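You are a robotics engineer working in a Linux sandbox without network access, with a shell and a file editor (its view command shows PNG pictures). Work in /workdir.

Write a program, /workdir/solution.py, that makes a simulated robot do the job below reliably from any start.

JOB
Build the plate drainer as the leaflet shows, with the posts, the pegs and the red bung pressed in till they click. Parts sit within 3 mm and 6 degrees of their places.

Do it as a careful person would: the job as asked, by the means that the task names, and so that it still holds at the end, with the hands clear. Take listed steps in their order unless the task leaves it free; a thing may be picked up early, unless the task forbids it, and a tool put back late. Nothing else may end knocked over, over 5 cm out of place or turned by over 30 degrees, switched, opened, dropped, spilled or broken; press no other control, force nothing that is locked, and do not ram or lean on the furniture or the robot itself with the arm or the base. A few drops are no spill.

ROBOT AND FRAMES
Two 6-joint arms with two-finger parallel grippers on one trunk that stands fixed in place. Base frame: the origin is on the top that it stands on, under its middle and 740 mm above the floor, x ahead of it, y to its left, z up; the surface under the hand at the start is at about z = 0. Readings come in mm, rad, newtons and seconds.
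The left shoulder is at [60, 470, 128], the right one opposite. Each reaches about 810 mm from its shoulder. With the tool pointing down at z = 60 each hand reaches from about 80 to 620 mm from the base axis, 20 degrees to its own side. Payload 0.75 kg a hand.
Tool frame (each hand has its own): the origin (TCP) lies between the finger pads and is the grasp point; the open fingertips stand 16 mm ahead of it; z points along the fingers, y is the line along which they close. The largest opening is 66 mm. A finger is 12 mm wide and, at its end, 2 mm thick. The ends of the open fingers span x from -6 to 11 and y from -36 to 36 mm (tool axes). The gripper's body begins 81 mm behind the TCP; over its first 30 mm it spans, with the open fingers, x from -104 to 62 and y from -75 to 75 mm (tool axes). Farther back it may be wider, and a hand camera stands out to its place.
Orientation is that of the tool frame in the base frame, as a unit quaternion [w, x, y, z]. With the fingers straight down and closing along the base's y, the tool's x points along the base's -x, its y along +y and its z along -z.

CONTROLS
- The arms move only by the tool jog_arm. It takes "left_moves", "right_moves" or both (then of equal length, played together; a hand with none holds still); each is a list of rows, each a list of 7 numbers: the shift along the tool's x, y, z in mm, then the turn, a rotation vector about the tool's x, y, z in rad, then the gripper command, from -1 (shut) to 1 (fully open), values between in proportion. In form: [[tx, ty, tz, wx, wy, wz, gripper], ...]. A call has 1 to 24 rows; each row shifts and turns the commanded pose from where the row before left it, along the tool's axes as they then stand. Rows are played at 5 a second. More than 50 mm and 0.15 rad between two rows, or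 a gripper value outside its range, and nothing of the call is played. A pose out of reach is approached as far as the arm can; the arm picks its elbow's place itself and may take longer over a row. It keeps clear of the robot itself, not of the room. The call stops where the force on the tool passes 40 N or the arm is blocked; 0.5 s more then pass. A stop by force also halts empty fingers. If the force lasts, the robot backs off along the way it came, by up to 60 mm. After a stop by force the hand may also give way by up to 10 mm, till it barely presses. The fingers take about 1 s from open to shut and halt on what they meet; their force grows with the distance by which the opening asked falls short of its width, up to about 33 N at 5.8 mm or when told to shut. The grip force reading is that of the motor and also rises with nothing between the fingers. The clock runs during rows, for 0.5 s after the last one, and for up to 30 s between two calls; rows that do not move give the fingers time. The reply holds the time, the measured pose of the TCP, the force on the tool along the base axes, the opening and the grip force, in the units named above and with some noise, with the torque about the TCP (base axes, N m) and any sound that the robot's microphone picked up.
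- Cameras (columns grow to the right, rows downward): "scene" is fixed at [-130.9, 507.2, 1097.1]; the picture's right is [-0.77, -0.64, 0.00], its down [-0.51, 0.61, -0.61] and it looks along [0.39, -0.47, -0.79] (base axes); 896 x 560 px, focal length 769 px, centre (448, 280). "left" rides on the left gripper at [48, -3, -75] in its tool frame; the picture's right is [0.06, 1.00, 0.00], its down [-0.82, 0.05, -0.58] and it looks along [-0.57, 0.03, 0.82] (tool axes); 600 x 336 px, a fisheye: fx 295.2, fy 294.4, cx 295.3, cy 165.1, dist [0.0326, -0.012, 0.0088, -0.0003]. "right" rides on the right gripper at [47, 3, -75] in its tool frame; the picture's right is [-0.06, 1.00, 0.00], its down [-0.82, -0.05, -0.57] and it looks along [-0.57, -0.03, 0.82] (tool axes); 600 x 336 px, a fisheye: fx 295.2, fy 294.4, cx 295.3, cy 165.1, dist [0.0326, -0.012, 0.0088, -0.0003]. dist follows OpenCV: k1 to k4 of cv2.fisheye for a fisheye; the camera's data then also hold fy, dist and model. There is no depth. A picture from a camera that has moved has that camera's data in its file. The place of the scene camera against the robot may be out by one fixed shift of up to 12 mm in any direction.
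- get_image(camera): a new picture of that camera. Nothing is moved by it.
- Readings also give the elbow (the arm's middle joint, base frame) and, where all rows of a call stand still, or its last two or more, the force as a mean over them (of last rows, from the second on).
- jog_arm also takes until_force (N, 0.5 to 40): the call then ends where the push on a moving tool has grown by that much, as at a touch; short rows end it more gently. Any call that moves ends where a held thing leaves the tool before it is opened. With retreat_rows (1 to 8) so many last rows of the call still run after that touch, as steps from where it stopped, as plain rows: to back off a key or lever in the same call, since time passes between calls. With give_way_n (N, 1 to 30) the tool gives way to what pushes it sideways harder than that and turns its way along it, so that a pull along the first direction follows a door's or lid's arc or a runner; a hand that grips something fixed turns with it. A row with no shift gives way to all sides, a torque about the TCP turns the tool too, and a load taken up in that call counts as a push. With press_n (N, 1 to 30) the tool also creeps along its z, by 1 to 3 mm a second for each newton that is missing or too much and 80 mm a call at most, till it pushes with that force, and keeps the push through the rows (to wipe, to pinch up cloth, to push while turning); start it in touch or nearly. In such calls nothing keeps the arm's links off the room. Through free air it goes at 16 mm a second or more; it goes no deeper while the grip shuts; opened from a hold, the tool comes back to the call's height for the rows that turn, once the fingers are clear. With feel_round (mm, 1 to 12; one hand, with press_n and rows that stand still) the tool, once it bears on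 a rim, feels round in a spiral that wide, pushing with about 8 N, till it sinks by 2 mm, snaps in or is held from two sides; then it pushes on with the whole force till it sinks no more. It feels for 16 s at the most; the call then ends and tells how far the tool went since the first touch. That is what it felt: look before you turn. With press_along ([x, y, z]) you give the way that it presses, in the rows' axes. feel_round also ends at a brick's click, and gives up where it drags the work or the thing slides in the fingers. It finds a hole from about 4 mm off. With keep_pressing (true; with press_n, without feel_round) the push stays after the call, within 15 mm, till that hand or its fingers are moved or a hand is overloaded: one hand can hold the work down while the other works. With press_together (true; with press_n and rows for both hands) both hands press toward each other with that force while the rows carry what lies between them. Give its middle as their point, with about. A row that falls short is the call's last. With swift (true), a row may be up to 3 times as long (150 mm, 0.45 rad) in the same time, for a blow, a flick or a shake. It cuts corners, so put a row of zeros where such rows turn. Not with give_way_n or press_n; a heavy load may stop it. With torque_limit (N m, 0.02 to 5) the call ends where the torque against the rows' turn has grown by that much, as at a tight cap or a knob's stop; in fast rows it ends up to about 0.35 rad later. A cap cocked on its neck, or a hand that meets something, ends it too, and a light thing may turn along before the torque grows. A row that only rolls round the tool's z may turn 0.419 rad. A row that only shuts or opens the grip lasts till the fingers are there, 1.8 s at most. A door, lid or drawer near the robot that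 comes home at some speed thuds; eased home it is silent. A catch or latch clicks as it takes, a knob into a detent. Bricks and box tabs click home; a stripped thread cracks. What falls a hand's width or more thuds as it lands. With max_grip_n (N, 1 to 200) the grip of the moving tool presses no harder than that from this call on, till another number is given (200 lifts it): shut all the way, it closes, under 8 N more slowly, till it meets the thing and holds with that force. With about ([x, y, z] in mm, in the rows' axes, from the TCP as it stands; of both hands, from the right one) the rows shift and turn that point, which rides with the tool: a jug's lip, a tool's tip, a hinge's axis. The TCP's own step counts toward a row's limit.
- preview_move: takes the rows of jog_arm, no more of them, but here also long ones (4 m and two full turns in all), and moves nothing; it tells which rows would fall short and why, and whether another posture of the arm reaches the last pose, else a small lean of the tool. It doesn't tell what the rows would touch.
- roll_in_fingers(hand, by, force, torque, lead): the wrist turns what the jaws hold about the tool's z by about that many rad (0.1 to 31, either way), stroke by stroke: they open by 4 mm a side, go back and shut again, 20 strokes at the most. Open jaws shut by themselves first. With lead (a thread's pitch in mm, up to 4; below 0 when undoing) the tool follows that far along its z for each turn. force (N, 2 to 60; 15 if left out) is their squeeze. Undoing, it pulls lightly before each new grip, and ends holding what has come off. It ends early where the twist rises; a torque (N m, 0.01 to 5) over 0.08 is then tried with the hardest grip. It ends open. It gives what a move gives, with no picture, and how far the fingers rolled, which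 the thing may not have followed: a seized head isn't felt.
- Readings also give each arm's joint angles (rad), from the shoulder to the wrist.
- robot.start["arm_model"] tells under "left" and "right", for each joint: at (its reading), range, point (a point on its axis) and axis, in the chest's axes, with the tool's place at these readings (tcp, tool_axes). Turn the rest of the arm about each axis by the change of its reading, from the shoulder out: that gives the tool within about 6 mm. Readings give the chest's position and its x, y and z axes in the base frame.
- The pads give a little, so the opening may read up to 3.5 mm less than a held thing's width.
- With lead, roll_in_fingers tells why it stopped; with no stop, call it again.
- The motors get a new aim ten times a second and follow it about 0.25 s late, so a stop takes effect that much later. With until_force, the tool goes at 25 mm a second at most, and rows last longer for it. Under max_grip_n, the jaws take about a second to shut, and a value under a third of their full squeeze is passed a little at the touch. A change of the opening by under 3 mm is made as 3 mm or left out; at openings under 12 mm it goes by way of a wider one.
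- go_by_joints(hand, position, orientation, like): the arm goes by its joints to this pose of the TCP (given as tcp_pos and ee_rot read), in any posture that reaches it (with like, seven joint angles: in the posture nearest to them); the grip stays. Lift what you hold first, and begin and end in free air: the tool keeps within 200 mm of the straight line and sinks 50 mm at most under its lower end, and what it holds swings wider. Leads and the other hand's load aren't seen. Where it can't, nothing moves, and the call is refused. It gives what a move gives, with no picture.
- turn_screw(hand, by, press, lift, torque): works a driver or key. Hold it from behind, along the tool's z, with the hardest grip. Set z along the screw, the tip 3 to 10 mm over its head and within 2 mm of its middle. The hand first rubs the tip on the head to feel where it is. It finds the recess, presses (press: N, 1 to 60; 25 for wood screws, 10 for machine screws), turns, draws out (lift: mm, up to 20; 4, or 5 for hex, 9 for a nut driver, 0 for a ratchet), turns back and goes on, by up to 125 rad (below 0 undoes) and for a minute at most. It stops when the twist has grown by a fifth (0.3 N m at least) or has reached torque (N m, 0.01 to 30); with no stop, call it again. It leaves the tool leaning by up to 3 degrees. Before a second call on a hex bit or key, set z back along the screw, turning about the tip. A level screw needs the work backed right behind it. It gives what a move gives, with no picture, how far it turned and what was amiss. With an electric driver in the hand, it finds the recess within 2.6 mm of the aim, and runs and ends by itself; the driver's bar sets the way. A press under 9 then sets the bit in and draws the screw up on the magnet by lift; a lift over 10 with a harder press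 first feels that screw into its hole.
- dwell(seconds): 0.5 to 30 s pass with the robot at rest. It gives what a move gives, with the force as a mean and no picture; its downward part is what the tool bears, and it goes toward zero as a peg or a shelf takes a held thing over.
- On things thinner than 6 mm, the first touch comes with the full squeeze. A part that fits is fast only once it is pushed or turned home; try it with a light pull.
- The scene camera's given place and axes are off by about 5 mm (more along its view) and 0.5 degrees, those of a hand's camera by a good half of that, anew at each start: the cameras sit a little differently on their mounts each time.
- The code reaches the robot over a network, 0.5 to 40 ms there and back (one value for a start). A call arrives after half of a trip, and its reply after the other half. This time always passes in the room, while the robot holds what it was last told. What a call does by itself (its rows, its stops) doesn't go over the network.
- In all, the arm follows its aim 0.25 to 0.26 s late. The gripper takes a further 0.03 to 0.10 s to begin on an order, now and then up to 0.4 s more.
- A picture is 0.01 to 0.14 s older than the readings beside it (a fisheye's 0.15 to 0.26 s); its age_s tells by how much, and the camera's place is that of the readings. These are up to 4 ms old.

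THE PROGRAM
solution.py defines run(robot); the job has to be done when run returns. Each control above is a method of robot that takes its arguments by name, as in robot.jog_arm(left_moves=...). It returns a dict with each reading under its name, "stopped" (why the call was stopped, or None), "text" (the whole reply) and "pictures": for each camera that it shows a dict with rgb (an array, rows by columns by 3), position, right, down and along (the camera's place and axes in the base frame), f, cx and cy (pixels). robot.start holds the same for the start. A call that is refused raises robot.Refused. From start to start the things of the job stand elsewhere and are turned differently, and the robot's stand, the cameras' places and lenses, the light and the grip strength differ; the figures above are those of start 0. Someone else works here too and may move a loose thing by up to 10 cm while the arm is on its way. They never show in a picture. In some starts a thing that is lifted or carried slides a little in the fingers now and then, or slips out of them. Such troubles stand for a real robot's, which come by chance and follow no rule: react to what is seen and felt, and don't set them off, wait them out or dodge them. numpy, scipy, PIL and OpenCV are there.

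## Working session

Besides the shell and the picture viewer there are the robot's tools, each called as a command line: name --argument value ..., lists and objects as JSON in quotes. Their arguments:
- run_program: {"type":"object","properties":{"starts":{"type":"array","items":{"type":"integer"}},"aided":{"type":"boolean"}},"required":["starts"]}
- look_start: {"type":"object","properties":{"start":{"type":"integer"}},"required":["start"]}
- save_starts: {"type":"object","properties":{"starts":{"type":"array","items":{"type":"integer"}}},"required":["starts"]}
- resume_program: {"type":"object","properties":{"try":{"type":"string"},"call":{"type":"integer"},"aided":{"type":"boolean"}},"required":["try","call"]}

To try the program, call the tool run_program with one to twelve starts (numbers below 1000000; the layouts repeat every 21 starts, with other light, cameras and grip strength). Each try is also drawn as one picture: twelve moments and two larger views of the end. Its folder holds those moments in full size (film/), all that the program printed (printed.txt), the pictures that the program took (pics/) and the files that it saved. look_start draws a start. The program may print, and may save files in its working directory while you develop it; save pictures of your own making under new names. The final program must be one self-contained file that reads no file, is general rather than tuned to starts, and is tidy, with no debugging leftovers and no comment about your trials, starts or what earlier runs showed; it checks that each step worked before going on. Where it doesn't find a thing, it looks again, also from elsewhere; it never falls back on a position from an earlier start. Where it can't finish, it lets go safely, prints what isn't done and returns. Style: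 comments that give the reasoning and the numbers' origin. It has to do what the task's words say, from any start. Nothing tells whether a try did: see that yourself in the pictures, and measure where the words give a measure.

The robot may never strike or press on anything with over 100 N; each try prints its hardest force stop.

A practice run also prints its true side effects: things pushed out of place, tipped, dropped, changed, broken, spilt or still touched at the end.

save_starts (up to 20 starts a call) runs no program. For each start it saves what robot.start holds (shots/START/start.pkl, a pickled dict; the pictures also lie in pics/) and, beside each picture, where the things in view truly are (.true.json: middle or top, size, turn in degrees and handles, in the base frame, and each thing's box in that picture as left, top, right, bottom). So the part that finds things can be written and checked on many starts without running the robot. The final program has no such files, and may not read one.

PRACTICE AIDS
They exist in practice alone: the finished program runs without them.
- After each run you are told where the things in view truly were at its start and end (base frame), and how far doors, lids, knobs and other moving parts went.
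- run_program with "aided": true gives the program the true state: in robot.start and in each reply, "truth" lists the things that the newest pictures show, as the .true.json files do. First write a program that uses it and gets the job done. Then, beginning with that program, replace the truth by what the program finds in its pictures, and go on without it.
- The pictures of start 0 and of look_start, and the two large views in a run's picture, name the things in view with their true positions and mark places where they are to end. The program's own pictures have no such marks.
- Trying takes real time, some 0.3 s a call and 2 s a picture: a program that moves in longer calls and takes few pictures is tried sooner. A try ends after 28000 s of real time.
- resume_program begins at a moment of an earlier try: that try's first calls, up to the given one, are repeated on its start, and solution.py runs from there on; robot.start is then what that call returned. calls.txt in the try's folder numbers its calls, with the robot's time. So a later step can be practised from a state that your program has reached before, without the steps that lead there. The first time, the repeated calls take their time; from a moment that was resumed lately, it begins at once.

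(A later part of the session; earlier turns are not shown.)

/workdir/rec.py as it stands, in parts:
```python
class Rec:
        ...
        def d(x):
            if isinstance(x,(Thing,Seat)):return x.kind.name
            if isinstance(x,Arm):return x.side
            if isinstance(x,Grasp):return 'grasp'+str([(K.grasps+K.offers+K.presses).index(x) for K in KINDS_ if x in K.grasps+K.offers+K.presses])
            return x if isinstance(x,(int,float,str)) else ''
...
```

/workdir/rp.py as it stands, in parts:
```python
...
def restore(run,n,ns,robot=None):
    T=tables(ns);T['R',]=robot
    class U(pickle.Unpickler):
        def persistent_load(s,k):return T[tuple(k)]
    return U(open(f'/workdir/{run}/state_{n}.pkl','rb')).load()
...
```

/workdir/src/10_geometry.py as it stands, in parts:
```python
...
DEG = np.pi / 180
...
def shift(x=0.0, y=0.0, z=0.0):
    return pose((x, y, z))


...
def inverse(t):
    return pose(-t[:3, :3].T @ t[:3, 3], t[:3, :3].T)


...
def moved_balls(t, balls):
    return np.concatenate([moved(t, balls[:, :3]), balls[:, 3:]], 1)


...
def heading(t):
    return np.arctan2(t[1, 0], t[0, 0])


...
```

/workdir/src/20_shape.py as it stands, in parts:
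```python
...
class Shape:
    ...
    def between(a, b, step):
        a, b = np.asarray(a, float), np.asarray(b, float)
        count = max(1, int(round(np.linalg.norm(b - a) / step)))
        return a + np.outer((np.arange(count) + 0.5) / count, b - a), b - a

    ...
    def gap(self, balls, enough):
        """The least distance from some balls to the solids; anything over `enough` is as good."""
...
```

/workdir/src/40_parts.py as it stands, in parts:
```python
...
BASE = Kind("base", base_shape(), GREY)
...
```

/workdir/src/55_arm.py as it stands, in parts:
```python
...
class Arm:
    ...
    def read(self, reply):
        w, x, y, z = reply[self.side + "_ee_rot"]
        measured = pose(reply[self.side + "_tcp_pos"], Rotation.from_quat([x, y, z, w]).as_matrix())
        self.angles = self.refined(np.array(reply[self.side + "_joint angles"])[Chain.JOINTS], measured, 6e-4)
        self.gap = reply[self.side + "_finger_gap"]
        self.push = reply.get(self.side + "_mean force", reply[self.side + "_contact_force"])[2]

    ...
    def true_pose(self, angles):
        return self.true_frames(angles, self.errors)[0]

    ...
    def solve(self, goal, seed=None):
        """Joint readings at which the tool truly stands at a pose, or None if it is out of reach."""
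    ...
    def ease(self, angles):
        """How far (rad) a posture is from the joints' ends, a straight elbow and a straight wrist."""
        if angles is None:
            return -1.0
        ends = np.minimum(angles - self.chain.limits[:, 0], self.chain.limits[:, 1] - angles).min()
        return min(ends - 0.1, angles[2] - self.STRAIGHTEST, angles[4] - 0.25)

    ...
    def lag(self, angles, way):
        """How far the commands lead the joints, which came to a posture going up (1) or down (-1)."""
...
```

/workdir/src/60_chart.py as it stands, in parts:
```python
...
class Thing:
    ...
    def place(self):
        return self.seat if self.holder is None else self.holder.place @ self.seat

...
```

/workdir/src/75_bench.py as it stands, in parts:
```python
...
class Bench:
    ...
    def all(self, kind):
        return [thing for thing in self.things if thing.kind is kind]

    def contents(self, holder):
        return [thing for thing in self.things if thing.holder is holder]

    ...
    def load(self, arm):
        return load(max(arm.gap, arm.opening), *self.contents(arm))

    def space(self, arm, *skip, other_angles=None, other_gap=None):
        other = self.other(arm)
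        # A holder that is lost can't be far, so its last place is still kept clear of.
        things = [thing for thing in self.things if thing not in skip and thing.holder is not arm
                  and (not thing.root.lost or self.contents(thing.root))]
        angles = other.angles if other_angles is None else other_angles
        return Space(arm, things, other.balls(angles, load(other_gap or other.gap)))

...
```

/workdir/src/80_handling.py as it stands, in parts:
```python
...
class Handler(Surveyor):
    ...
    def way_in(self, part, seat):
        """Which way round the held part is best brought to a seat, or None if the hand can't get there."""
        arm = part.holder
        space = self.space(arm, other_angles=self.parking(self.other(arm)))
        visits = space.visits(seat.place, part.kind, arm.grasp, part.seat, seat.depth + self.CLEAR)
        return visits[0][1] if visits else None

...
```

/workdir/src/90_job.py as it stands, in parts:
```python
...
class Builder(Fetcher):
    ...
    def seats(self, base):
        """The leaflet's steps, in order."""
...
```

```bash
cd /workdir; awk '/install long/{c++} c==2' runs/015_start83/trace.txt | head -150 | cut -c1-170
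```

```text
> install long rail #690 t=914.2 cpu=93
> pick right long rail grasp[0]  #690 t=914.2 cpu=94
> reach_for right long rail grasp[0]  #691 t=919.3 cpu=94
   [693] r long rail n=122 s=0.74 [ 1.5 -0.3  0.1] [ 0. -0.  0.] 
< reach_for [-0.27 -0.21 -0.67  0.   -0.    0.  ]
> fit long rail long rail  #700 t=929.7 cpu=94
> watch long rail  #701 t=932.5 cpu=94
< watch [ 1.37  0.22  1.59 -0.52  0.47  0.71]
   [703] l base n=204 s=0.43 [-0.7  0.4  0. ] [0.  0.  0.2] REJECTED
   [704] r base n=252 s=0.59 [-0.2  0.3 -0.2] [-0.  0. -0.] 
   [703] l long rail n=138 s=0.64 [ 0.8 -0.6  1.4] [-0.7  0.  -0.5] 
   [704] r long rail n=112 s=0.65 [0.1 0.1 0.4] [ 0.  -0.   0.2] 
> lower long rail  long rail -1.5 #705 t=937.5 cpu=95
    705 [-0.9 -0.8 13.  -0.9 -0.9 12.8] F [-1.5 -2.5  0.5] gap 11.9 lag [ 7  4  7 -5 -4  8] 
    706 [ 0.5  0.3 10.3  0.5  0.7 10.2] F [0.8 0.7 3.7] gap 11.9 lag [  2   4  12  -6 -11   2] 
    707 [1.4 0.2 6.8 1.4 1.2 5.9] F [1.3 2.5 3.6] gap 11.9 lag [-1  5  5 -3  2 -5] 
    708 [1.1 0.5 4.7 1.1 1.4 3.7] F [0.8 2.6 2.8] gap 11.9 lag [-5  7  3 -4  2 -8] 
    709 [-0.2  0.3  2.7 -0.2  0.7  3. ] F [-1.5 -0.9  2.3] gap 11.9 lag [-2  6  3 -2 -1 -4] 
    710 [-0.3  0.4  1.3 -0.3  0.8  1.3] F [1.3 2.3 3.8] gap 11.9 lag [-2  7  1 -2  1 -4] 
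    711 [-0.5 -0.4  0.6 -0.5  0.2  1.2] F [-6.3 -5.7 -3. ] gap 11.9 lag [-1  5 -6  0 -2 -4] 
    712 [-0.2 -1.5 -0.2 -0.2 -1.4 -0.6] F [0.3 0.7 3.9] gap 11.9 lag [ 2  5  9  2 -3  1] 
    713 [ 0.6 -1.3 -1.9  0.6 -0.5 -2.4] F [0.8 0.8 2.9] gap 11.9 lag [ 2  6  9  2 -3 -1] 
    714 [-0.2 -0.5 -8.2 -0.2 -0.  -8. ] F [1.8 1.3 4.3] gap 11.9 lag [ 2  6  8  2 -6 -3] 
    715 [  0.   -0.4 -13.6   0.   -0.  -14.2] F [3.2 2.1 4. ] gap 11.9 lag [ 1  9  5  2 -1 -4] 
    716 [  0.1  -0.3 -20.    0.1   0.  -21. ] F [4.5 2.5 5. ] gap 11.9 lag [ 1 10  2  2  2 -4] 
    717 [  0.1  -0.2 -21.3   0.1   0.  -22. ] F [ 2.1  1.8 12. ] gap 11.9 lag [ 1 10  6  2 -4 -3] 
< lower [ 0.12 -0.09  0.33]
> press right 12 -0.37078980535615247 #718 t=950.3 cpu=95
    718 [ 0.1 -0.1  0.3 -0.  -0.1  0. ] F [ 0.5 -0.1  2.6] gap 11.9 lag [ 0 -5 -4  3 -4 -2] 
> shows_in long rail long rail 4 #719 t=951.5 cpu=95
   [719] l base n=213 s=0.34 [-0.6  0.  -0.2] [-0.   0.   0.2] REJECTED
   [719] l base n=215 s=0.35 [-1.2 -0.2  0. ] [0.  0.  0.3] REJECTED
!  shows_in the base is not where it was seen
   [723] l base n=254 s=0.35 [0.1 0.  0.1] [ 0.  -0.   0.3] REJECTED
   [724] r base n=399 s=0.49 [ 0.1 -0.1 -0.1] [-0.   0.   0.1] 
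   [723] l long rail n=149 s=0.67 [ 0.3 -0.4  0.4] [-0.3  0.3  0. ] 
   [724] r long rail n=112 s=0.67 [-0.1  0.   0.2] [-0.   0.1 -0. ] 
> lower long rail  long rail -1.5 #725 t=955.1 cpu=96
    725 [ 1.8  0.9 10.8  1.8  0.1 10.4] F [3.3 4.4 0.3] gap 11.9 lag [ -5 -17  13   0  -8  -2] 
    726 [-0.2  0.9  6.  -0.2 -0.2  5.5] F [6.4 7.4 1.6] gap 11.9 lag [ -1 -16   2  -4   0   3] 
    727 [-1.   0.1  5.7 -1.  -1.1  6.1] F [5.6 5.4 1.2] gap 11.9 lag [  4 -15  10  -1 -10   8] 
    728 [-0.1  0.2  2.1 -0.1 -0.7  0.9] F [6.7 7.1 1. ] gap 11.9 lag [  3 -15  -1  -3   7   7] 
    729 [-0.6  1.1  1.6 -0.6  0.1  1. ] F [-0.9 -1.  -5.2] gap 11.9 lag [  3 -14 -10  -5   4   8] 
    730 [0.6 0.1 1.9 0.6 1.6 2.3] F [-2.  -2.  -3.9] gap 11.9 lag [ -3 -14  -4   2  -6 -10] 
    731 [1.7 0.8 2.  1.7 0.2 1.3] F [3.5 5.3 0.8] gap 11.9 lag [ -7 -14  11   3  -5  -5] 
    732 [ 0.5  1.   0.4  0.5 -0.5 -1. ] F [-2.2 -0.6  8. ] gap 11.9 lag [-4 12  5  3  7  2] 
> press right 11.5 2.5 #733 t=963.4 cpu=96
    733 [ 0.3  0.7 -4.  -0.2  0.4 -0.3] F [1.9 2.8 6.8] gap 11.9 lag [-2  4  9  0  9 -5] 
    734 [ 0.3  0.6 -4.1 -0.2  0.4 -0.2] F [2.6 4.3 3.4] gap 11.9 lag [-2 -5 10 -1  3 -5] 
    735 [  1.2   0.  -12.2   1.2  -0.3 -11.4] F [-0.1  1.3  1.5] gap 11.9 lag [-4 -1 10  2 -4 -3] 
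    736 [  1.2  -0.2 -17.9   1.2  -0.1 -17.5] F [4.2 6.  4.6] gap 11.9 lag [-3 -3  9  1 -2 -3] 
    737 [  1.   -0.  -20.7   1.   -0.  -21.2] F [5.5 6.6 4.2] gap 11.9 lag [-3 -3 10 -3 -5 -3] 
    738 [  1.2  -0.2 -20.6   1.2  -0.1 -21.9] F [-4.1 -2.5 10.9] gap 11.9 lag [-2  9 10 -4 -5 -2] 
< lower [ 1.16 -0.17  0.74]
> press right 12 0.04382563508453452 #739 t=969.4 cpu=96
    739 [0. 0. 0. 0. 0. 0.] F [ 1.6  4.  16.9] gap 11.9 lag [-2 10  9 -3 -3 -2] 
    740 [ 0.8  0.   0.   0.  -0.2 -0. ] F [2.7 5.6 5.7] gap 11.9 lag [ -2 -10  -6   1  -3  -3] 
> shows_in long rail long rail 4 #741 t=971.7 cpu=96
   [741] l base n=442 s=0.23 [0.1 0.3 0.2] [ 0.  -0.   0.1] REJECTED
   [741] l base n=442 s=0.23 [0.1 0.2 0.1] [ 0.  -0.   0.2] REJECTED
!  shows_in the base is not where it was seen
   [745] l base n=253 s=0.34 [0.9 0.4 0.1] [ 0.  -0.   0.2] REJECTED
   [746] r base n=402 s=0.50 [ 0.  -0.2 -0.2] [-0.   0.   0.1] 
   [745] l long rail n=151 s=0.66 [-0.1 -0.3  0.3] [-0.2  0.4  0. ] 
   [746] r long rail n=112 s=0.66 [-0.1  0.   0.3] [-0.   0.1 -0.1] 
> lower long rail  long rail -1.5 #747 t=975.2 cpu=97
    747 [-1.4 -0.6  6.  -1.4 -0.1  7.5] F [6.  8.  1.3] gap 11.9 lag [ -2 -15   5   7  -5  -5] 
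    748 [-0.9 -1.1  5.9 -0.9 -0.5  6.4] F [5.4 5.8 1.3] gap 11.9 lag [  4 -15  11   3 -10  -2] 
    749 [-0.2 -0.1  2.7 -0.2  0.9  1.3] F [6.4 7.1 0.8] gap 11.9 lag [  5 -15   1  -4   2   3] 
    750 [ 1.  -1.1  5.4  1.  -0.3  1.6] F [7.1 6.8 0.6] gap 11.9 lag [  5 -10  -8  -8   6   4] 
    751 [-1.1  1.3  0.5 -1.1  0.5  1.1] F [-5.  -5.2 -1.8] gap 11.9 lag [  2   9 -11   0   4   0] 
    752 [ 0.7  0.  -2.1  0.7 -1.  -1.8] F [-3.  -3.2  0.7] gap 11.9 lag [-3  2 -5  3 -1  0] 
    753 [ 0.8 -0.6 -4.9  0.8 -0.7 -4.6] F [-1.9 -1.6  0.5] gap 11.9 lag [ 0 -3 10 -2 -3  3] 
    754 [ 0.6 -0.8 -8.1  0.6 -0.9 -9.2] F [2.5 2.2 3.9] gap 11.9 lag [ 3 -2  7 -3  0  4] 
    755 [  0.8  -0.1 -15.5   0.8  -0.5 -14.9] F [1.3 2.7 4.3] gap 11.9 lag [ 1  1 11 -1 -7  2] 
    756 [  1.   -0.1 -21.1   1.   -0.8 -20.4] F [0.5 1.6 5.5] gap 11.9 lag [-3  1 13 -1 -8  3] 
    757 [  0.9  -0.2 -21.3   0.9  -1.  -20.9] F [ 4.4  4.5 11.7] gap 11.9 lag [-4  5 13  5 -9 -3] 
< lower [ 0.94 -0.59  0.86]
> press right 12 0.15745718097087047 #758 t=986.2 cpu=97
    758 [-0.  -0.1  0.1  0.3 -0.3 -0. ] F [4.2 5.1 5.7] gap 11.9 lag [-3 -3 -7  3  2 -2] 
> shows_in long rail long rail 4 #759 t=987.4 cpu=97
   [759] l base n=444 s=0.24 [ 0.  -0.   0.1] [ 0.  -0.   0.2] REJECTED
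   [759] l base n=444 s=0.25 [-0.  -0.1  0.1] [ 0.  -0.   0.2] REJECTED
!  shows_in the base is not where it was seen
> watch long rail  #762 t=990.0 cpu=98
< watch [ 0.79  0.89  0.47  0.87  1.44 -1.2 ]
   [764] l base n=245 s=0.25 [-0.5 -1.6  0.8] [-0.  -0.1  0.5] REJECTED
   [765] r base n=412 s=0.46 [ 0.5 -0.9 -0.3] [-0.   0.   0.3] 
   [764] l long rail n=136 s=0.76 [-2.3 -0.   0.7] [ 0.3  0.5 -0. ] 
   [765] r long rail n=111 s=0.64 [0.  0.  0.3] [-0.   0.1  0.1] 
> lower long rail  long rail -1.5 #766 t=996.4 cpu=98
    766 [-1.7 -2.3  9.9 -1.7 -1.3 10.1] F [-3.7 -4.1 -0.5] gap 11.9 lag [ 7  7 -4  3 -5  0] 
    767 [-0.8 -1.6  8.2 -0.8 -0.6  6.9] F [0.6 0.4 3.5] gap 11.9 lag [ 6 10  4  0  0  3] 
    768 [-0.4 -0.6  5.2 -0.4 -0.6  5.2] F [-0.4 -0.4  3.3] gap 11.9 lag [ 4  5  9 -3 -6  4] 
    769 [0.3 0.8 3.8 0.3 0.2 3.9] F [2.1 1.3 3.2] gap 11.9 lag [ 1  6  8 -3 -7  4] 
    770 [0.3 0.7 2.1 0.3 0.1 2.2] F [0.5 1.3 3.6] gap 11.9 lag [-3  4  6 -3 -4  4] 
    771 [0.1 0.7 1.9 0.1 0.3 2. ] F [0.3 0.6 3.5] gap 11.9 lag [-3  5  7 -3 -6  3] 
    772 [ 0.2 -0.8  0.2  0.2 -1.3  0.3] F [1.8 0.3 5.5] gap 11.9 lag [-2  5  8  1 -2  3] 
    773 [-0.6 -1.6 -2.1 -0.6 -1.2 -2. ] F [2.3 0.8 3.9] gap 11.9 lag [0 7 4 6 2 1] 
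    774 [-0.6 -1.7 -6.7 -0.6 -1.2 -7.2] F [3.8 2.  4.7] gap 11.9 lag [ 4  9  5  5  1 -3] 
    775 [ -0.7  -1.7 -12.3  -0.7  -1.  -13. ] F [3.6 1.  4.7] gap 11.9 lag [ 4 10  5  5  1 -3] 
    776 [ -0.8  -1.6 -18.1  -0.8  -1.1 -18.5] F [4.4 1.5 5.4] gap 11.9 lag [ 5  9  7  4 -3 -2] 
    777 [ -0.4  -1.5 -20.2  -0.4  -1.2 -20.8] F [ 2.   0.1 14.1] gap 11.9 lag [ 4 11 10  3 -7 -1] 
< lower [-0.44 -1.32  1.51]
> press right 12 0.8101745082943526 #778 t=1008.2 cpu=98
    778 [ 0.1 -0.1  0.1  0.1  0.1 -0. ] F [2.2 0.1 3.5] gap 11.9 lag [ 4 -8 -5  1 -7  1] 
> shows_in long rail long rail 4 #779 t=1009.3 cpu=98
   [779] l base n=246 s=0.25 [ 0.  -0.8  0.7] [-0.  -0.1  0. ] REJECTED
   [779] l base n=246 s=0.25 [-0.3 -1.4  0.6] [ 0.  -0.1  0.3] REJECTED
!  shows_in the base is not where it was seen
   [783] l base n=258 s=0.26 [ 5.2 -2.9  0.5] [-0.  -0.1  1.4] REJECTED
   [784] r base n=414 s=0.48 [ 0.  -0.  -0.1] [-0.  -0.   0.1] 
   [783] l long rail n=137 s=0.75 [-0.8  0.1  0.2] [ 0.3  0.6 -0. ] 
   [784] r long rail n=111 s=0.66 [0.1 0.  0.3] [-0.  0.  0.] 
> lower long rail  long rail -1.5 #785 t=1012.9 cpu=99
    785 [1.8 2.1 6.2 1.8 0.4 6.2] F [6.7 7.8 0.9] gap 11.9 lag [ -6 -18   8  -4  -4   1] 
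    786 [0.6 1.1 4.8 0.7 0.3 4.8] F [5.9 7.3 1.2] gap 11.9 lag [ -3 -17   8  -4  -6   4] 
    787 [0.2 0.9 3.7 0.2 0.2 3.7] F [6.4 7.1 1.3] gap 11.9 lag [ -2 -16   8  -4  -6   5] 
    788 [-0.1 -0.5  3.1 -0.1  0.1  1.8] F [7.4 7.7 2.1] gap 11.9 lag [  0 -13   3  -5   1   3] 
    789 [-1.3 -1.   1.1 -1.3 -0.2  1.2] F [7.8 6.7 1.5] gap 11.9 lag [  6 -13   7  -2  -7   3] 
    790 [-1.2 -2.1 -1.6 -1.2 -1.2 -1.4] F [7.  6.2 1.9] gap 11.9 lag [  4 -12   5   5   0  -2] 
    791 [-1.  -1.8 -3.4 -1.  -1.1 -3.7] F [-2.6 -5.1 -1.3] gap 11.9 lag [ 1  8 -8  4  8 -2] 
    792 [-0.6 -2.  -9.2 -0.6 -1.2 -9.1] F [1.9 0.6 3.5] gap 11.9 lag [ 4  6  7  5 -1 -4] 
    793 [ -0.5  -1.9 -13.5  -0.5  -1.1 -13.5] F [3.9 0.2 4.5] gap 11.9 lag [ 4  8 10  5 -6 -4] 
    794 [ -0.6  -2.  -19.9  -0.6  -1.  -20.3] F [ 4.4  0.2 11.7] gap 11.9 lag [ 4  9  6  5 -1 -5] 
> press right 11.5 2.5 #795 t=1023.0 cpu=99
    795 [ 0.1  0.   0.1  0.  -0.  -0. ] F [ 2.5 -1.2  1.6] gap 11.9 lag [ 3 -5 -4  4 -4 -3] 
< lower [-0.58 -1.49  1.94]
> press right 12 1.2418789974660112 #796 t=1024.1 cpu=99
    796 [ 0.2  0.1 -0.1  0.1  0.   0.1] F [ 2.5 -1.4  9.1] gap 11.9 lag [ 4  4  2  1 -1  1] 
    797 [ 0.1  0.2 -0.2  0.1  0.   0.1] F [ 4.2  0.8 13.2] gap 11.9 lag [4 9 7 0 1 2] 
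    798 [ 0.2  0.1 -0.   0.1 -0.   0. ] F [ 1.6 -1.8  2.5] gap 11.9 lag [ 5 -5 -5  1 -1  2] 
> shows_in long rail long rail 4 #799 t=1027.5 cpu=99
   [799] l base n=245 s=0.25 [-0.5 -0.1  0.7] [-0.  -0.1 -0.1] REJECTED
   [799] l base n=244 s=0.25 [ 1.3 -0.9 -0.4] [ 0.   0.1 -1.1] REJECTED
!  shows_in the base is not where it was seen
   [803] l base n=256 s=0.27 [ 4.3 -2.5  0.4] [-0.  -0.1  1.1] REJECTED
   [804] r base n=422 s=0.48 [-0.3 -0.3 -0.1] [ 0. -0. -0.] 
   [803] l long rail n=141 s=0.75 [-0.6  0.1 -0.4] [0.2 0.5 0. ] 
   [804] r long rail n=111 s=0.60 [0.2 0.  0.4] [-0. -0.  0.] 
   [807] l base n=245 s=0.23 [-0.7 -0.1  0.7] [-0.  -0.1 -0.1] REJECTED
   [808] r base n=421 s=0.48 [ 0.   0.4 -0.1] [-0. -0.  0.] 
   [807] l long rail n=140 s=0.75 [-0.3  0.1 -0.2] [0.2 0.  0. ] 
   [808] r long rail n=111 s=0.62 [0.2 0.  0.3] [-0. -0.  0.] 
   [811] l base n=246 s=0.22 [ 0.1 -0.5  0.8] [-0.  -0.1 -0.1] REJECTED
   [812] r base n=418 s=0.47 [ 0.2 -0.2 -0.1] [-0. -0. -0.] 
   [811] l long rail n=137 s=0.75 [-0.2  0.1 -0.2] [0.2 0.1 0. ] 
   [812] r long rail n=111 s=0.64 [ 0.2 -0.   0.3] [-0. -0.  0.] 
> lower long rail  long rail -1.5 #813 t=1035.6 cpu=101
    813 [ 0.3  0.6 12.7  0.3 -0.2 12.2] F [5.5 6.  0.8] gap 11.9 lag [ -2 -14   4  -4   0   5] 
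```

```bash
cd /workdir; python3 ov.py w=880 runs/015_start83 d=0 719 d=1 719 d=0 741 d=1 741 d=0 704 d=1 704
```

```text
(no output)
```

View /workdir/v/a.png

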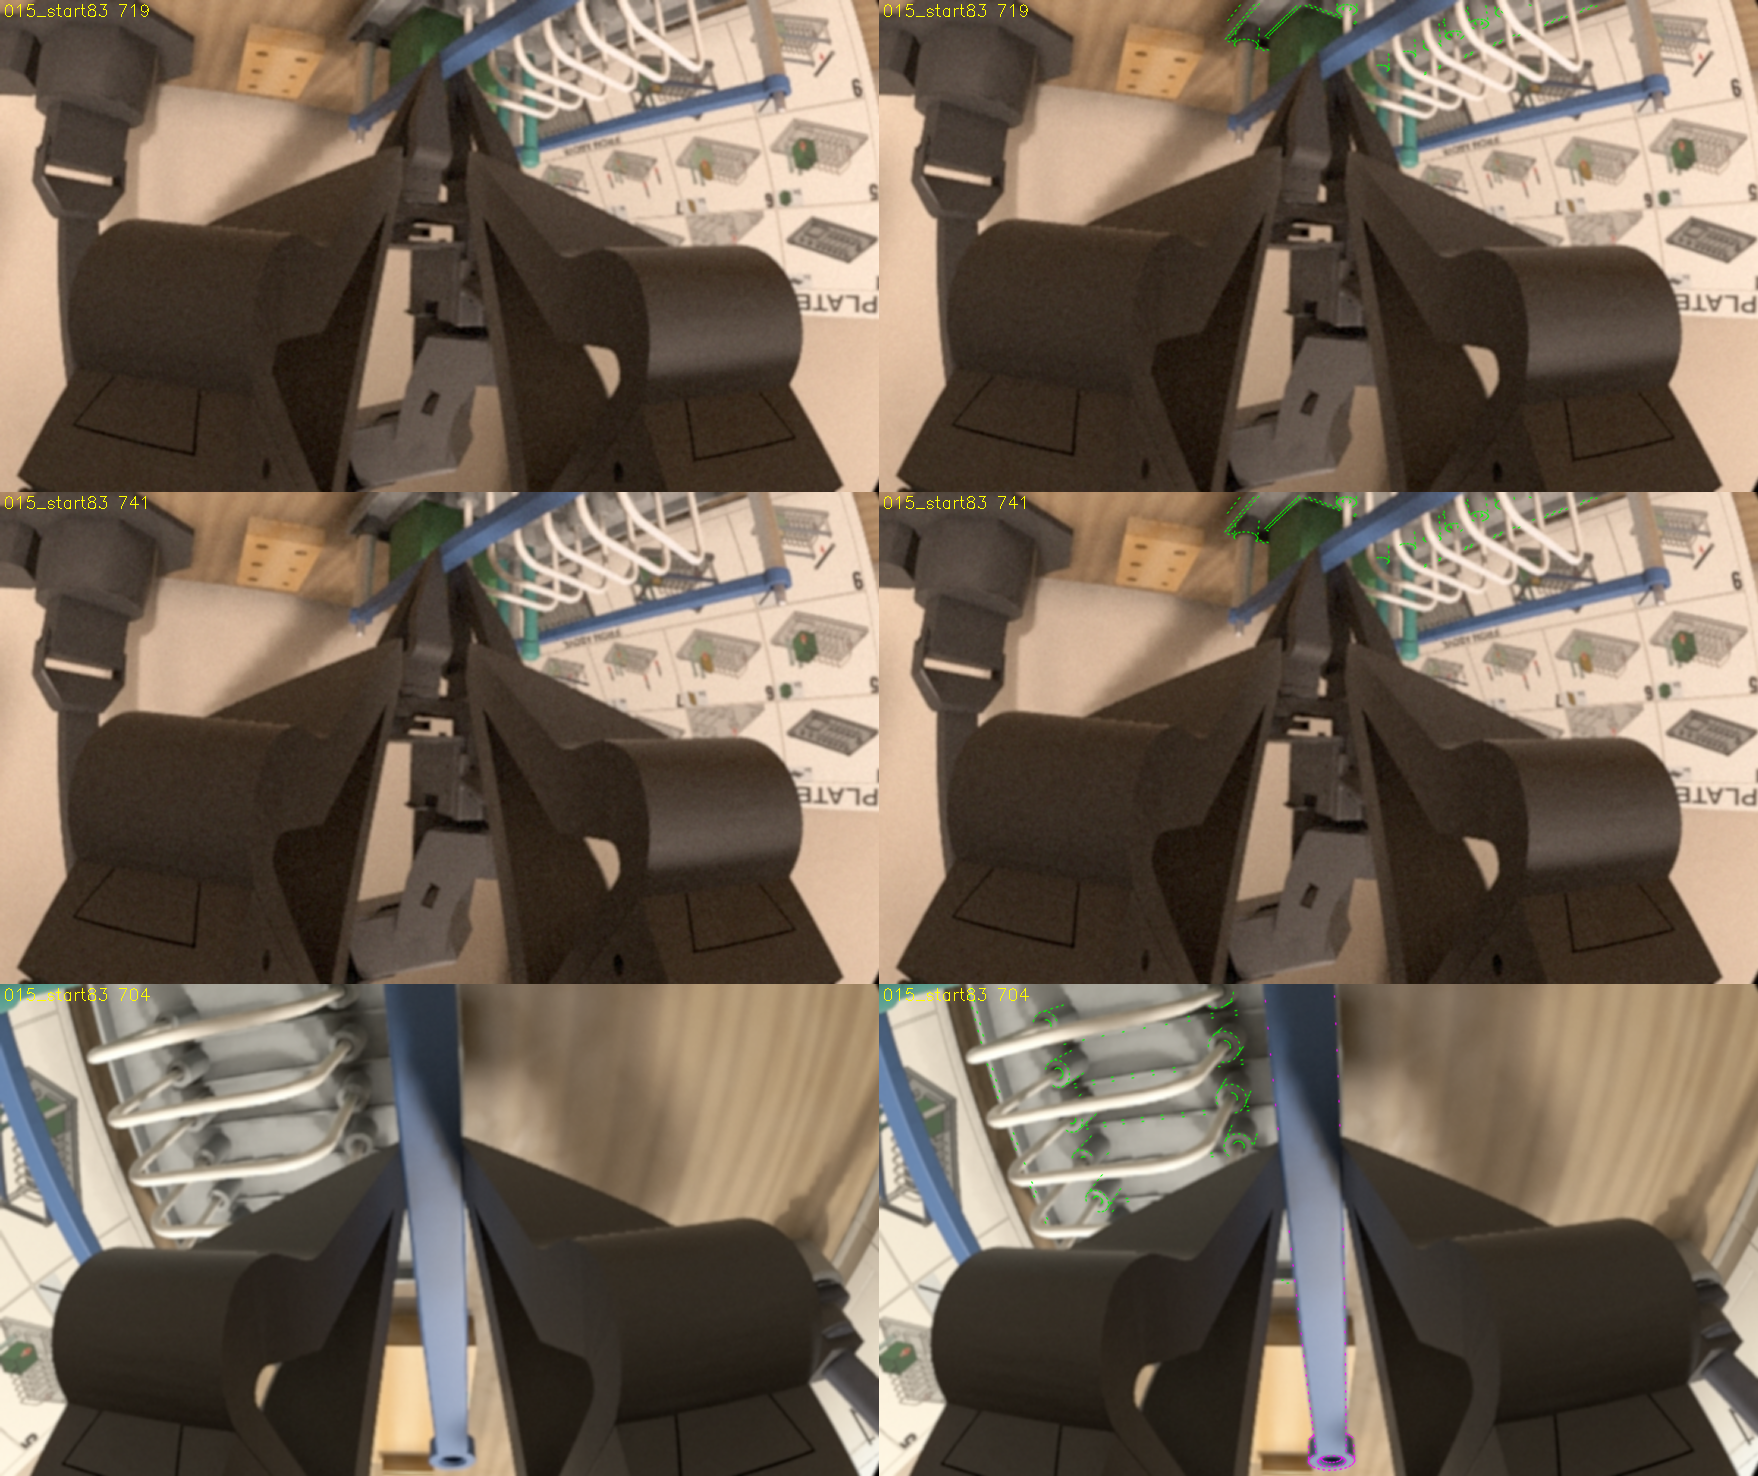

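```bash
cd /workdir; cat > e.py <<'EOF'
import pickle,glob,numpy as np,re
for run in sorted(glob.glob('runs/*')):
    try:log=pickle.load(open(run+'/log.pkl','rb'))
    except Exception:continue
    for i,(n,k,o) in enumerate(log):
        if o.get('stopped') and 'left the tool' in str(o['stopped']):
            s='left' if 'left_moves' in k else 'right'
            j=i-1
            while j>0 and not(log[j][0]=='jog_arm' and s+'_moves' in log[j][1] and log[j][1][s+'_moves'][-1][6]>-0.99):j-=1
            pv=[log[m][2] for m in range(j,i) if log[m][0]=='jog_arm'][-1]
            print(run,i,s,'held since',j,'dt',round(o['clock']-log[j][2]['clock'],1),'calls',sum(1 for m in range(j,i) if log[m][0]=='jog_arm' and s+'_moves' in log[m][1]),'rows',len(k[s+'_moves']),'from',pv[s+'_tcp_pos'],'to',o[s+'_tcp_pos'],'gap',pv[s+'_finger_gap'],o[s+'_finger_gap'],'grip',pv[s+'_grasp_force'],o[s+'_grasp_force'],'call dt',round(o['clock']-pv['clock'],1),'|',' | '.join(l for l in o['text'].split('\n') if not l.startswith(('left','right','clock','chest')))[:150])
EOF
python3 e.py; for s in 76 82 83; do grep -n " r .* rail\| l .* rail" runs/015_start$s/trace.txt | tail -4; done
```

```text
runs/010_start56 95 right held since 93 dt 3.9 calls 2 rows 4 from [502.1, -484.2, 79.5] to [503.0, -484.9, 105.7] gap 57.1 0.0 grip 27.9 22.1 call dt 2.3 | stopped in row 4 (right hand): the held thing left the tool; the commanded pose is now the measured one
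runs/013_start66 778 right held since 775 dt 7.7 calls 3 rows 24 from [231.8, -1.0, 43.9] to [292.9, -15.9, 139.6] gap 11.7 0.0 grip 33.3 25.9 call dt 4.7 | stopped in row 5 (right hand): the held thing left the tool; the commanded pose is now the measured one
runs/013_start67 763 left held since 761 dt 3.6 calls 2 rows 6 from [625.7, 121.1, 21.2] to [625.5, 123.5, 51.4] gap 13.0 0.0 grip 33.3 26.3 call dt 2.2 | stopped in row 6 (left hand): the held thing left the tool; the commanded pose is now the measured one
runs/015_start76 864 left held since 722 dt 255.0 calls 46 rows 7 from [413.2, 201.1, 185.3] to [318.2, 346.6, 253.2] gap 11.8 0.0 grip 33.1 25.7 call dt 4.4 | heard: thud | stopped in row 6 (left hand): the held thing left the tool; the commanded pose is now the measured one
runs/015_start82 1023 right held since 848 dt 283.2 calls 78 rows 23 from [228.0, -263.7, 223.5] to [279.1, -352.7, 261.6] gap 11.8 0.0 grip 33.1 26.1 call dt 6.2 | heard: thud | stopped in row 20 (right hand): the held thing left the tool; the commanded pose is now the measured one
runs/015_start83 1163 right held since 697 dt 611.5 calls 298 rows 23 from [459.8, -260.7, 231.3] to [394.7, -201.6, 230.8] gap 11.9 0.0 grip 31.3 24.5 call dt 2.6 | heard: thud | stopped in row 8 (right hand): the held thing left the tool; the commanded pose is now the measured one
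853:   [713] r long rail n=103 s=0.65 [ 0.1 -0.8  0.7] [-0.1 -0.2 -0.4] 
858:   [718] l short rail n=99 s=0.55 [-0.4 -0.5  0.1] [ 0.   0.  -0.2] 
865:   [729] r short rail n=183 s=0.57 [-0.4 -0.4 -1. ] [ 0.  -0.3  0.1] 
866:   [730] l short rail n=60 s=0.63 [-0.   0.3  0.2] [-0.   0.1 -0.3] 
955:   [830] l short rail n=89 s=0.25 [0.3 0.2 0.4] [-0.  -0.4 -0. ] REJECTED
968:   [844] r short rail n=104 s=0.60 [3.7 0.7 0.1] [ 0. -0.  4.] 
975:   [854] l short rail n=138 s=0.55 [-0.2 -0.4  0.6] [ 0.  -0.2 -0.2] 
976:   [855] r short rail n=91 s=0.68 [ 0.2 -0.3 -0. ] [ 0.  -0.3  0.3] 
1078:   [926] l long rail n=167 s=0.58 [-0.3 -0.3  0.4] [-0.1  0.7  0. ] 
1079:   [927] r long rail n=111 s=0.62 [0.1 0.  0.2] [ 0.   0.1 -0. ] 
1106:   [947] l long rail n=187 s=0.54 [-1.2  0.1  0.4] [-0.1 -2.2  0.1] 
1107:   [948] r long rail n=112 s=0.60 [0.4 0.  0.2] [ 0.1 -0.   0.1] 
```

```bash
cd /workdir; cat > e.py <<'EOF'
import glob,re,numpy as np
for run in sorted(glob.glob('runs/01[1-5]*')):
    try:L=open(run+'/trace.txt').read().split('\n')
    except Exception:continue
    held=None;out=[];picks=0;first=False
    for l in L:
        if l.startswith('> pick'):picks+=1
        m=re.match(r'> fit (long rail|short rail|\w+)',l)
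        if m:held=m.group(1);first=True
        if l.startswith('> lower') or l.startswith('> install'):held=None
        m=re.match(r'   \[(\d+)\] (\w) ([a-z ]+) n=(\d+) s=([\d.]+) \[(.*?)\] \[(.*?)\] ?(\w*)',l)
        if m and held==m.group(3) and not m.group(8):
            e=np.array(m.group(6).split(),float);r=np.array(m.group(7).split(),float)
            if np.linalg.norm(e)>4.5 or abs(r).max()>4:out.append(f'{held}@{m.group(1)}{m.group(2)}{e}{r}')
    print(run[5:],picks,*out)
EOF
python3 e.py | cut -c1-420
```

```text
011_start0 8
011_start14 9
011_start21 7
011_start22 7
011_start35 7
011_start43 7
012_start22 0
012_start25 0
012_start27 0
012_start30 0
012_start31 0
012_start32 0
012_start35 0
012_start36 0
012_start37 0
012_start39 0
013_start63 0
013_start64 0
013_start65 6
013_start66 22 hoop@209l[-0.6 -6.3 -2.1][-3.9 -1.2  1.1] post@716l[ 5.5 -3.8 -1.4][-2.7 -3.4  0. ] post@719l[ 3.8 -4.9 -0.8][-3.1 -2.3 -0. ] post@720r[-3.1  3.5  1.1][2.5 1.9 0.4]
013_start67 23 hoop@139l[-0.3 -6.5 -2. ][-2.8  0.9  0.3] hoop@176l[ 1.4 -4.3  0.7][-0.8 -1.6  3.7] hoop@215l[-2.8 -6.3  1.5][-0.6  0.3  0.7] hoop@312l[ 1.9 -5.5 -2.3][-3.8 -2.3  1.4]
013_start68 0
013_start69 23 hoop@221l[-7.2  2.7  1.2][-0.   4.1  0.7] hoop@259l[ 3.9  1.5 -2.3][ 0.2 -2.9 -0.5]
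013_start70 22
015_start72 21 hoop@176l[ 5. -1. -0.][-0.6 -3.1 -0.5] hoop@214l[1.7 4.5 1.3][ 2.  -0.2 -1.6] divider@467l[ 0.4 -6.2 -2.8][-3.5 -0.5  0.2]
015_start73 21 hoop@206l[ 4.7  5.1 -3.2][ 1.6 -2.7  1.5] hoop@341l[ 4.7 -1.5  0.8][-0.9 -2.4  0.2]
015_start74 21 hoop@210l[ 2.8 -3.7  0. ][-1.2 -1.2  0.8]
015_start75 21
015_start76 19 hoop@244l[ 1.7 -4.8 -0.2][-0.8 -1.3 -0.3]
015_start77 22 hoop@152l[5.  3.4 0.8][-0.2 -2.9  1.3]
015_start78 23 hoop@134l[ 5.3 -2.  -3.4][-0.3 -3.8 -0.3] hoop@235l[ 1.4 -4.6 -0.7][-0.8 -1.4 -0.3] hoop@272l[ 8.6 -7.1 -1.8][-3.6 -5.8  2.2]
015_start79 21 hoop@292l[ 9.9 -8.  -2.9][-5.3 -6.9  2.8] hoop@329l[-1.2 -4.4 -0.3][-1.9 -0.1  2.1] hoop@398l[10.2 -8.4 -1.3][-4.5 -6.9  3.3]
015_start80 17 hoop@281l[ 4.  -3.2 -1.8][-1.1 -3.7 -0.4]
015_start81 22 hoop@120l[ 4.5 -8.1 -1.6][-4.  -3.3 -1. ] long rail@674l[19.  -0.1  0.8][ 0.2 -0.  -0.1]
015_start82 22 hoop@225l[ 4.1 -4.4 -1.7][-2.8 -3.5  1.2] hoop@261l[ 4. -3. -1.][-1.4 -3.   0.7] hoop@334l[ 1.3 -8.  -3.6][-4.8 -2.5  4.3] peg@403l[4.5 0.7 0.6][ 0.4 -1.8  0. ]
015_start83 19 hoop@267l[ 4.8 -6.9 -2. ][-4.  -3.9  2. ]
```

```bash
cd /workdir; cat > e1.py <<'EOF'
from dv import *
import rp,dv
B=rp.restore('runs/015_start80',651,vars(dv))
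arm=B.right;part=B.contents(arm)[0];base=B.all(BASE)[0]
seat=list(B.seats(base))[15];print(seat.kind.name,seat.place[:3,3],heading(base.place)/DEG)
for t in B.things:
    if t.holder is None:print(t.kind.name,t.place[:3,3],round(heading(t.place)/DEG))
print('rail',part.place[:3,3],heading(part.place)/DEG,arm.angles)
turn=B.way_in(part,seat);g=seat.place@turn@shift(0,0,seat.depth+20)@inverse(part.seat);q=arm.solve(g);print(q,arm.ease(q))
sp=B.space(arm);L=B.load(arm)
def why(q):
    balls=arm.balls(q,L);links,hand=balls[:-len(L)],balls[-len(L):]
    d={'own':sp.between(links[:-3],hand)+20,'table':(hand[:,2]-hand[:,3]).min()-25,'other':sp.between(balls,sp.other_arm)-6}
    for k,back in sp.solids:d[k.name]=min(d.get(k.name,99),k.shape.gap(moved_balls(back,balls),99)-k.berth)
    return {k:round(float(v),1) for k,v in d.items() if v<25}
print('start',why(arm.angles),'goal',why(q))
for s in np.linspace(0,1,11):print(round(s,1),why(arm.angles+(q-arm.angles)*s))
for r in(20,50,110,170):
    for a in(arm.angles,q):
        v=arm.solve(shift(z=r)@arm.true_pose(a),a);print(r,None if v is None else (round(arm.ease(v),2),why(v)))
EOF
python3 e1.py
```

```text
long rail [ 461.53 -165.99   98.  ] -92.80577899281076
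trunk [0. 0. 0.] 0
base [ 377.63 -161.87    0.  ] -93
room [ 750.05 -590.72    0.  ] 0
leaflet [ 538.54 -209.75    0.  ] -1
leaflet [553.67 510.72   0.  ] 0
stand [325.58 121.72   0.  ] -88
block [ 302.04 -413.15    0.  ] -88
long rail [ 115.85 -246.16    0.  ] 106
short rail [458.17 153.7    0.  ] -87
short rail [649.11 149.69   0.  ] -37
rail [ 216.94 -375.47   27.9 ] 81.51013635264059 [ 0.55 -0.38  2.6   0.03  0.92 -0.91]
[0.64 0.51 1.06 0.03 1.57 2.22] 0.533398034138885
start {'table': -5.4, 'trunk': 16.2, 'room': 16.4} goal {'peg': 23.5, 'post': 12.5}
0.0 {'table': -5.4, 'trunk': 16.2, 'room': 16.4}
0.1 {'table': 14.0, 'trunk': 19.3, 'base': 17.1, 'divider': 24.6, 'block': 24.9, 'post': -0.0, 'caddy': -9.5}
0.2 {'divider': -0.0, 'post': 6.3, 'caddy': -3.8}
0.3 {'divider': 5.2, 'peg': -6.8, 'post': -1.7, 'caddy': -0.0}
0.4 {'divider': 3.1, 'peg': -0.0, 'post': -0.0, 'caddy': 2.4}
0.5 {'divider': -0.0, 'peg': -0.0, 'post': 15.5, 'caddy': 14.8}
0.6 {'divider': 9.7, 'peg': -0.0, 'post': 15.3, 'caddy': 25.0}
0.7 {'hoop': 21.8, 'peg': -0.0, 'post': 19.4}
0.8 {'hoop': 22.2, 'peg': 7.6, 'post': 22.7}
0.9 {'peg': 22.4, 'post': 20.4}
1.0 {'peg': 23.5, 'post': 12.5}
20 (np.float64(0.44), {'table': 14.6, 'room': 8.6})
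20 (np.float64(0.46), {})
50 (np.float64(0.51), {'room': -0.3})
50 (np.float64(0.35), {})
110 (np.float64(0.68), {'room': -10.4})
110 (np.float64(-0.2), {})
170 (np.float64(0.51), {'room': -12.9})
170 None
```

```bash
cd /workdir; cat > tr.py <<'EOF'
"""tr.py RUN k [k2..]: compact trace of the k-th install (0-based)"""
import sys,re
L=open(sys.argv[1]+'/trace.txt').read().split('\n');c=-1;ks=set(map(int,sys.argv[2:]))
for l in L:
    if l.startswith('> install'):c+=1
    if c in ks:
        l=re.sub(r' t=[\d.]+ cpu=\d+','',l);l=re.sub(r' gap [\d.]+ lag.*?\]','',l);l=re.sub(r'\s+',' ',l).replace('[ ','[').replace(' ]',']')
        print(l[:150])
EOF
python3 tr.py runs/015_start79 2 | head -120
```

```text
> install hoop #119
> pick right hoop grasp[11] #119
> reach_for right hoop grasp[11] #120
 [122] r stand n=489 s=0.70 [1.3 0. 0.2] [0.1 0.2 0.] 
 [122] r hoop n=78 s=0.70 [0.2 0.2 0.3] [0.1 0. -0.] 
< reach_for [0.36 0.36 -0. -0. -0. 0.]
> fit hoop hoop #129
> watch hoop #130
< watch [1.29 0.36 1.38 -0.51 0.88 0.8]
 [132] l base n=763 s=0.63 [0.1 -0.9 -0.] [-0.1 -0. 0.] 
 [133] r base n=427 s=0.80 [0.6 1.5 0.3] [0.1 -0.1 -0.1] 
 [132] l hoop n=85 s=0.67 [2. -0.5 -0.] [-0.1 -1.7 -0.] 
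 [133] r hoop n=82 s=0.50 [-0.5 -0.6 -0.4] [-0.2 0.1 0.2] 
> lower hoop hoop -1.5 #134
 134 [0.6 1.2 13.5 0.8 1.2 13.4] F [-6.1 -6.2 -1.7] 
 135 [0.9 -1.3 9.1 1.3 -1.3 9.4] F [-3.8 -3.8 0.3] 
 136 [-0.2 -0.6 6.2 -0.6 -0.6 6.4] F [0.7 -0.6 2.7] 
 137 [-0.5 0.3 3.9 -0.3 0.3 4.1] F [0.6 1.3 3.5] 
 138 [-0.4 2.1 -0.4 0. 2.1 -1.2] F [-4.7 -3.9 0.8] 
 139 [0.5 1.1 -0.6 0.8 1.1 -1.1] F [-3.4 -3.4 1.5] 
 140 [1.5 -1.2 -0.9 1.5 -1.2 -0.8] F [0.9 1.3 5.2] 
 141 [6.2 -2.7 -2.2 6.3 -2.7 -0.8] F [3.2 3.9 13.2] 
> press right 12.5 2.5 #142
 142 [0.4 0.9 0.8 0.1 -0.2 0.] F [-4.6 -4. -0.] 
< lower [6.25 -2.74 22.48]
 [145] l base n=758 s=0.61 [-0.2 -0.7 0.1] [-0.1 -0. 0.] 
 [146] r base n=423 s=0.77 [0.3 0.8 0.5] [0.1 -0.1 -0.1] 
 [145] l hoop n=93 s=0.55 [-0.7 0.2 0.1] [-0.7 0.1 0.1] 
 [146] r hoop n=86 s=0.52 [-1.2 -1.3 0.1] [-0.9 0.7 -0.4] 
> lower hoop hoop -1.5 #147
 147 [-2.6 -0.3 6.9 -3.2 -0.3 7.1] F [3.9 3.4 -1.8] 
 148 [0.6 0.1 4.5 0.4 0.1 4.8] F [7.3 8.5 0.5] 
 149 [1. -0.4 4.3 0.9 -0.4 4.8] F [6.8 7.1 0.1] 
 150 [-1.3 -1. 1.5 -1.3 -1. 2.] F [6.7 7.1 -0.1] 
 151 [-1.4 -0.9 1.2 -1.4 -0.9 1.8] F [5.5 5.1 0.4] 
 152 [0.4 -1.2 -1.4 0.2 -1.2 -1.7] F [-6. -7. -2.1] 
 153 [0.3 -1.2 -1.8 0.1 -1.2 -1.9] F [2.7 1.3 5.5] 
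 154 [3.2 -4.3 -4. 3. -4.3 -2.7] F [4.5 2.7 8.8] 
> press right 11.5 2.5 #155
 155 [2.4 -2.9 -1.3 -0. 0. -0.2] F [4.2 1.9 10.7] 
 156 [2.5 -1.8 -1.3 0.2 -0.1 -0.1] F [3.9 1. 5.] 
 157 [-0.1 -8. -6.4 -1.1 -8. -5.2] F [9. 4.5 12.9] 
> press right 11.5 2.5 #158
 158 [0.2 0.5 -0. 0.2 -0. 0.1] F [4.2 1.5 3.4] 
< lower [-0.61 -8.03 18.23]
> press right 12 17.527741766605285 #159
 159 [0.1 0.3 -0.2 0.1 -0.1 -0.] F [8.3 4.3 10.] 
 160 [0.1 -0. -0.3 0. -0.1 -0.] F [6.5 2. 9.4] 
 161 [0.9 -2.2 -1. -0.2 -0.1 -0.3] F [9. 3.3 13.9] 
 162 [0.1 -0.6 -0.1 -0.2 -0.1 -0.1] F [0.7 -3.3 1.2] 
> shows_in hoop hoop 4 #163
 [163] l base n=767 s=0.60 [-0.2 -0.2 0.2] [-0. -0. 0.] 
 [163] l hoop n=84 s=0.46 [-1.4 0.8 0.1] [0.7 1. 0.] 
< shows_in False
 [166] l base n=755 s=0.61 [-0.1 -0.2 0.2] [-0. -0. -0.] 
 [167] r base n=419 s=0.77 [0.2 0.5 0.2] [0. -0. -0.1] 
 [166] l hoop n=91 s=0.73 [1. 2.5 1.] [1.9 -0.8 0.7] 
 [167] r hoop n=83 s=0.51 [-0.1 -0.2 -0.2] [0. 0. -0.] 
 [170] l base n=762 s=0.61 [-0.2 -0.2 0.1] [-0. -0. 0.] 
 [171] r base n=429 s=0.77 [0.5 0.2 0.2] [0. -0. -0.1] 
 [170] l hoop n=86 s=0.72 [0.7 0.4 0.1] [0.6 -0.4 0.2] 
 [171] r hoop n=80 s=0.49 [-0.2 -0.2 -0.] [-0.1 0.1 -0.1] 
 [174] l base n=764 s=0.62 [-0.3 -0.2 0.2] [-0. -0. -0.] 
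 [175] r base n=415 s=0.77 [0.2 0. 0.3] [0. -0. -0.1] 
 [174] l hoop n=85 s=0.70 [-0.5 -0.7 0.2] [-0.5 0.2 -0.1] 
 [175] r hoop n=83 s=0.48 [0.4 0.4 -0.1] [0.1 -0.3 0.2] 
> lower hoop hoop -1.5 #176
 176 [-0.2 0.5 12.7 -0.3 0.5 12.9] F [8.4 8.2 -0.3] 
 177 [0.6 0.4 9.9 0.5 0.4 10.1] F [0.4 0.4 3.7] 
 178 [-0.3 1.4 4.6 -0.4 1.4 4.] F [-1.3 -2. 1.1] 
 179 [-0. 0.4 4. 0.6 0.4 3.9] F [2.7 2.2 3.] 
 180 [-0.5 0.9 3.3 -0.2 0.9 3.] F [1.6 1.7 2.8] 
 181 [-0.1 0.6 2.9 0.1 0.6 2.7] F [1.6 1.3 3.2] 
 182 [0.1 -0.3 0.3 -0.2 -0.3 0.4] F [2.3 1.6 3.3] 
 183 [0.6 -0.4 -0.5 0.4 -0.4 -0.2] F [0. 0.7 6.4] 
> press right 12.3 2.5 #184
 184 [-1.6 0.4 -0.7 -0.1 0.2 0.2] F [-0.4 0.4 9.6] 
 185 [-4.1 2.3 -2.2 -0.2 0.4 0.5] F [-1.9 -0. 13.6] 
 186 [-4.9 4.7 -2.9 0.1 0.4 0.5] F [-3.8 -0.4 2.8] 
 187 [7.8 4.1 -3.5 8.6 4.1 -3.3] F [-2.4 2.4 11.9] 
> press right 12.3 2.5 #188
 188 [1.5 1.2 0.7 0.5 -0.4 -0.1] F [-1.8 0.7 1.8] 
< lower [8.16 4.14 20.61]
> watch hoop #190
< watch [1.26 0.43 0.92 -0.25 1.44 0.54]
 [192] l base n=789 s=0.63 [-0.7 -0.7 0.] [-0. -0. 0.1] 
 [193] r base n=426 s=0.78 [0.7 0.8 0.3] [0. -0. -0.1] 
 [192] l hoop n=116 s=0.59 [1.3 2.6 -1.6] [1.8 -0.2 0.6] 
 [193] r hoop n=83 s=0.41 [-0.4 -0.3 0.2] [-0.2 0.1 -0.1] REJECTED
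> lower hoop hoop -1.5 #194
 194 [-2.5 -3.2 8.7 -2.6 -3.2 8.7] F [8.8 7.5 -0.7] 
 195 [-1.7 -1.1 6.1 -1.8 -1.1 6.1] F [7.7 7.7 1.1] 
 196 [0.5 0.2 6. 0.3 0.2 6.2] F [6.9 4.8 0.2] 
 197 [0.5 1.1 1.3 0.6 1.1 1.3] F [6.9 7.8 0.3] 
 198 [2. -0.6 0.3 2.2 -0.6 1.1] F [6.9 7.8 1.9] 
 199 [-1.3 -0.9 -4.3 -1.8 -0.9 -4.2] F [-5.4 -5.5 1.] 
 200 [2.9 -0.3 -6.5 3.7 -0.3 -5.7] F [-0.1 0.5 6.4] 
> press right 11.5 2.5 #201
 201 [-3.7 -3.7 -14.3 -1.6 1.7 -0.3] F [-0.4 0.2 1.5] 
 202 [-0.7 -1.4 -26.3 -1.2 -1.4 -26.7] F [2.2 1.5 6.2] 
< lower [-0.94 -1.38 -2.5]
> press right 12 -3.1998498389938392 #203
 203 [0.6 0.8 0.2 0.3 -0.2 -0.1] F [1. 1.6 3.1] 
> shows_in hoop hoop 4 #204
 [204] l base n=657 s=0.62 [-0.5 -0.7 0.] [-0. -0. 0.1] 
 [204] l hoop n=80 s=0.54 [1.1 4.9 -0.5] [1.5 -0.8 0.7] 
< shows_in True
< fit False
> inspect hoop hoop #207
 [207] l base n=780 s=0.63 [-0.1 -0.1 0.1] [-0. -0. -0.] 
 [208] r base n=470 s=0.75 [0.9 0.4 0.3] [0. -0. -0.1] 
 [207] l hoop n=107 s=0.25 [0.2 -0.6 3.2] [1.1 0.1 -0.7] REJECTED
 [208] r hoop n=93 s=0.43 [0.7 0.3 -5.2] [-0.3 -2.6 -0.7] REJECTED
> confirm hoop #209
 [211] r hoop n=65 s=0.42 [0.4 -0.8 0.7] [0.8 0.1 0.2] REJECTED
 [213] r hoop n=111 s=0.33 [-0.4 0.1 -0.4] [-1.3 0.7 -0.3] REJECTED
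< confirm False
! inspect the hoop is not in its seat
> recover #214
> hunt hoop #214
```

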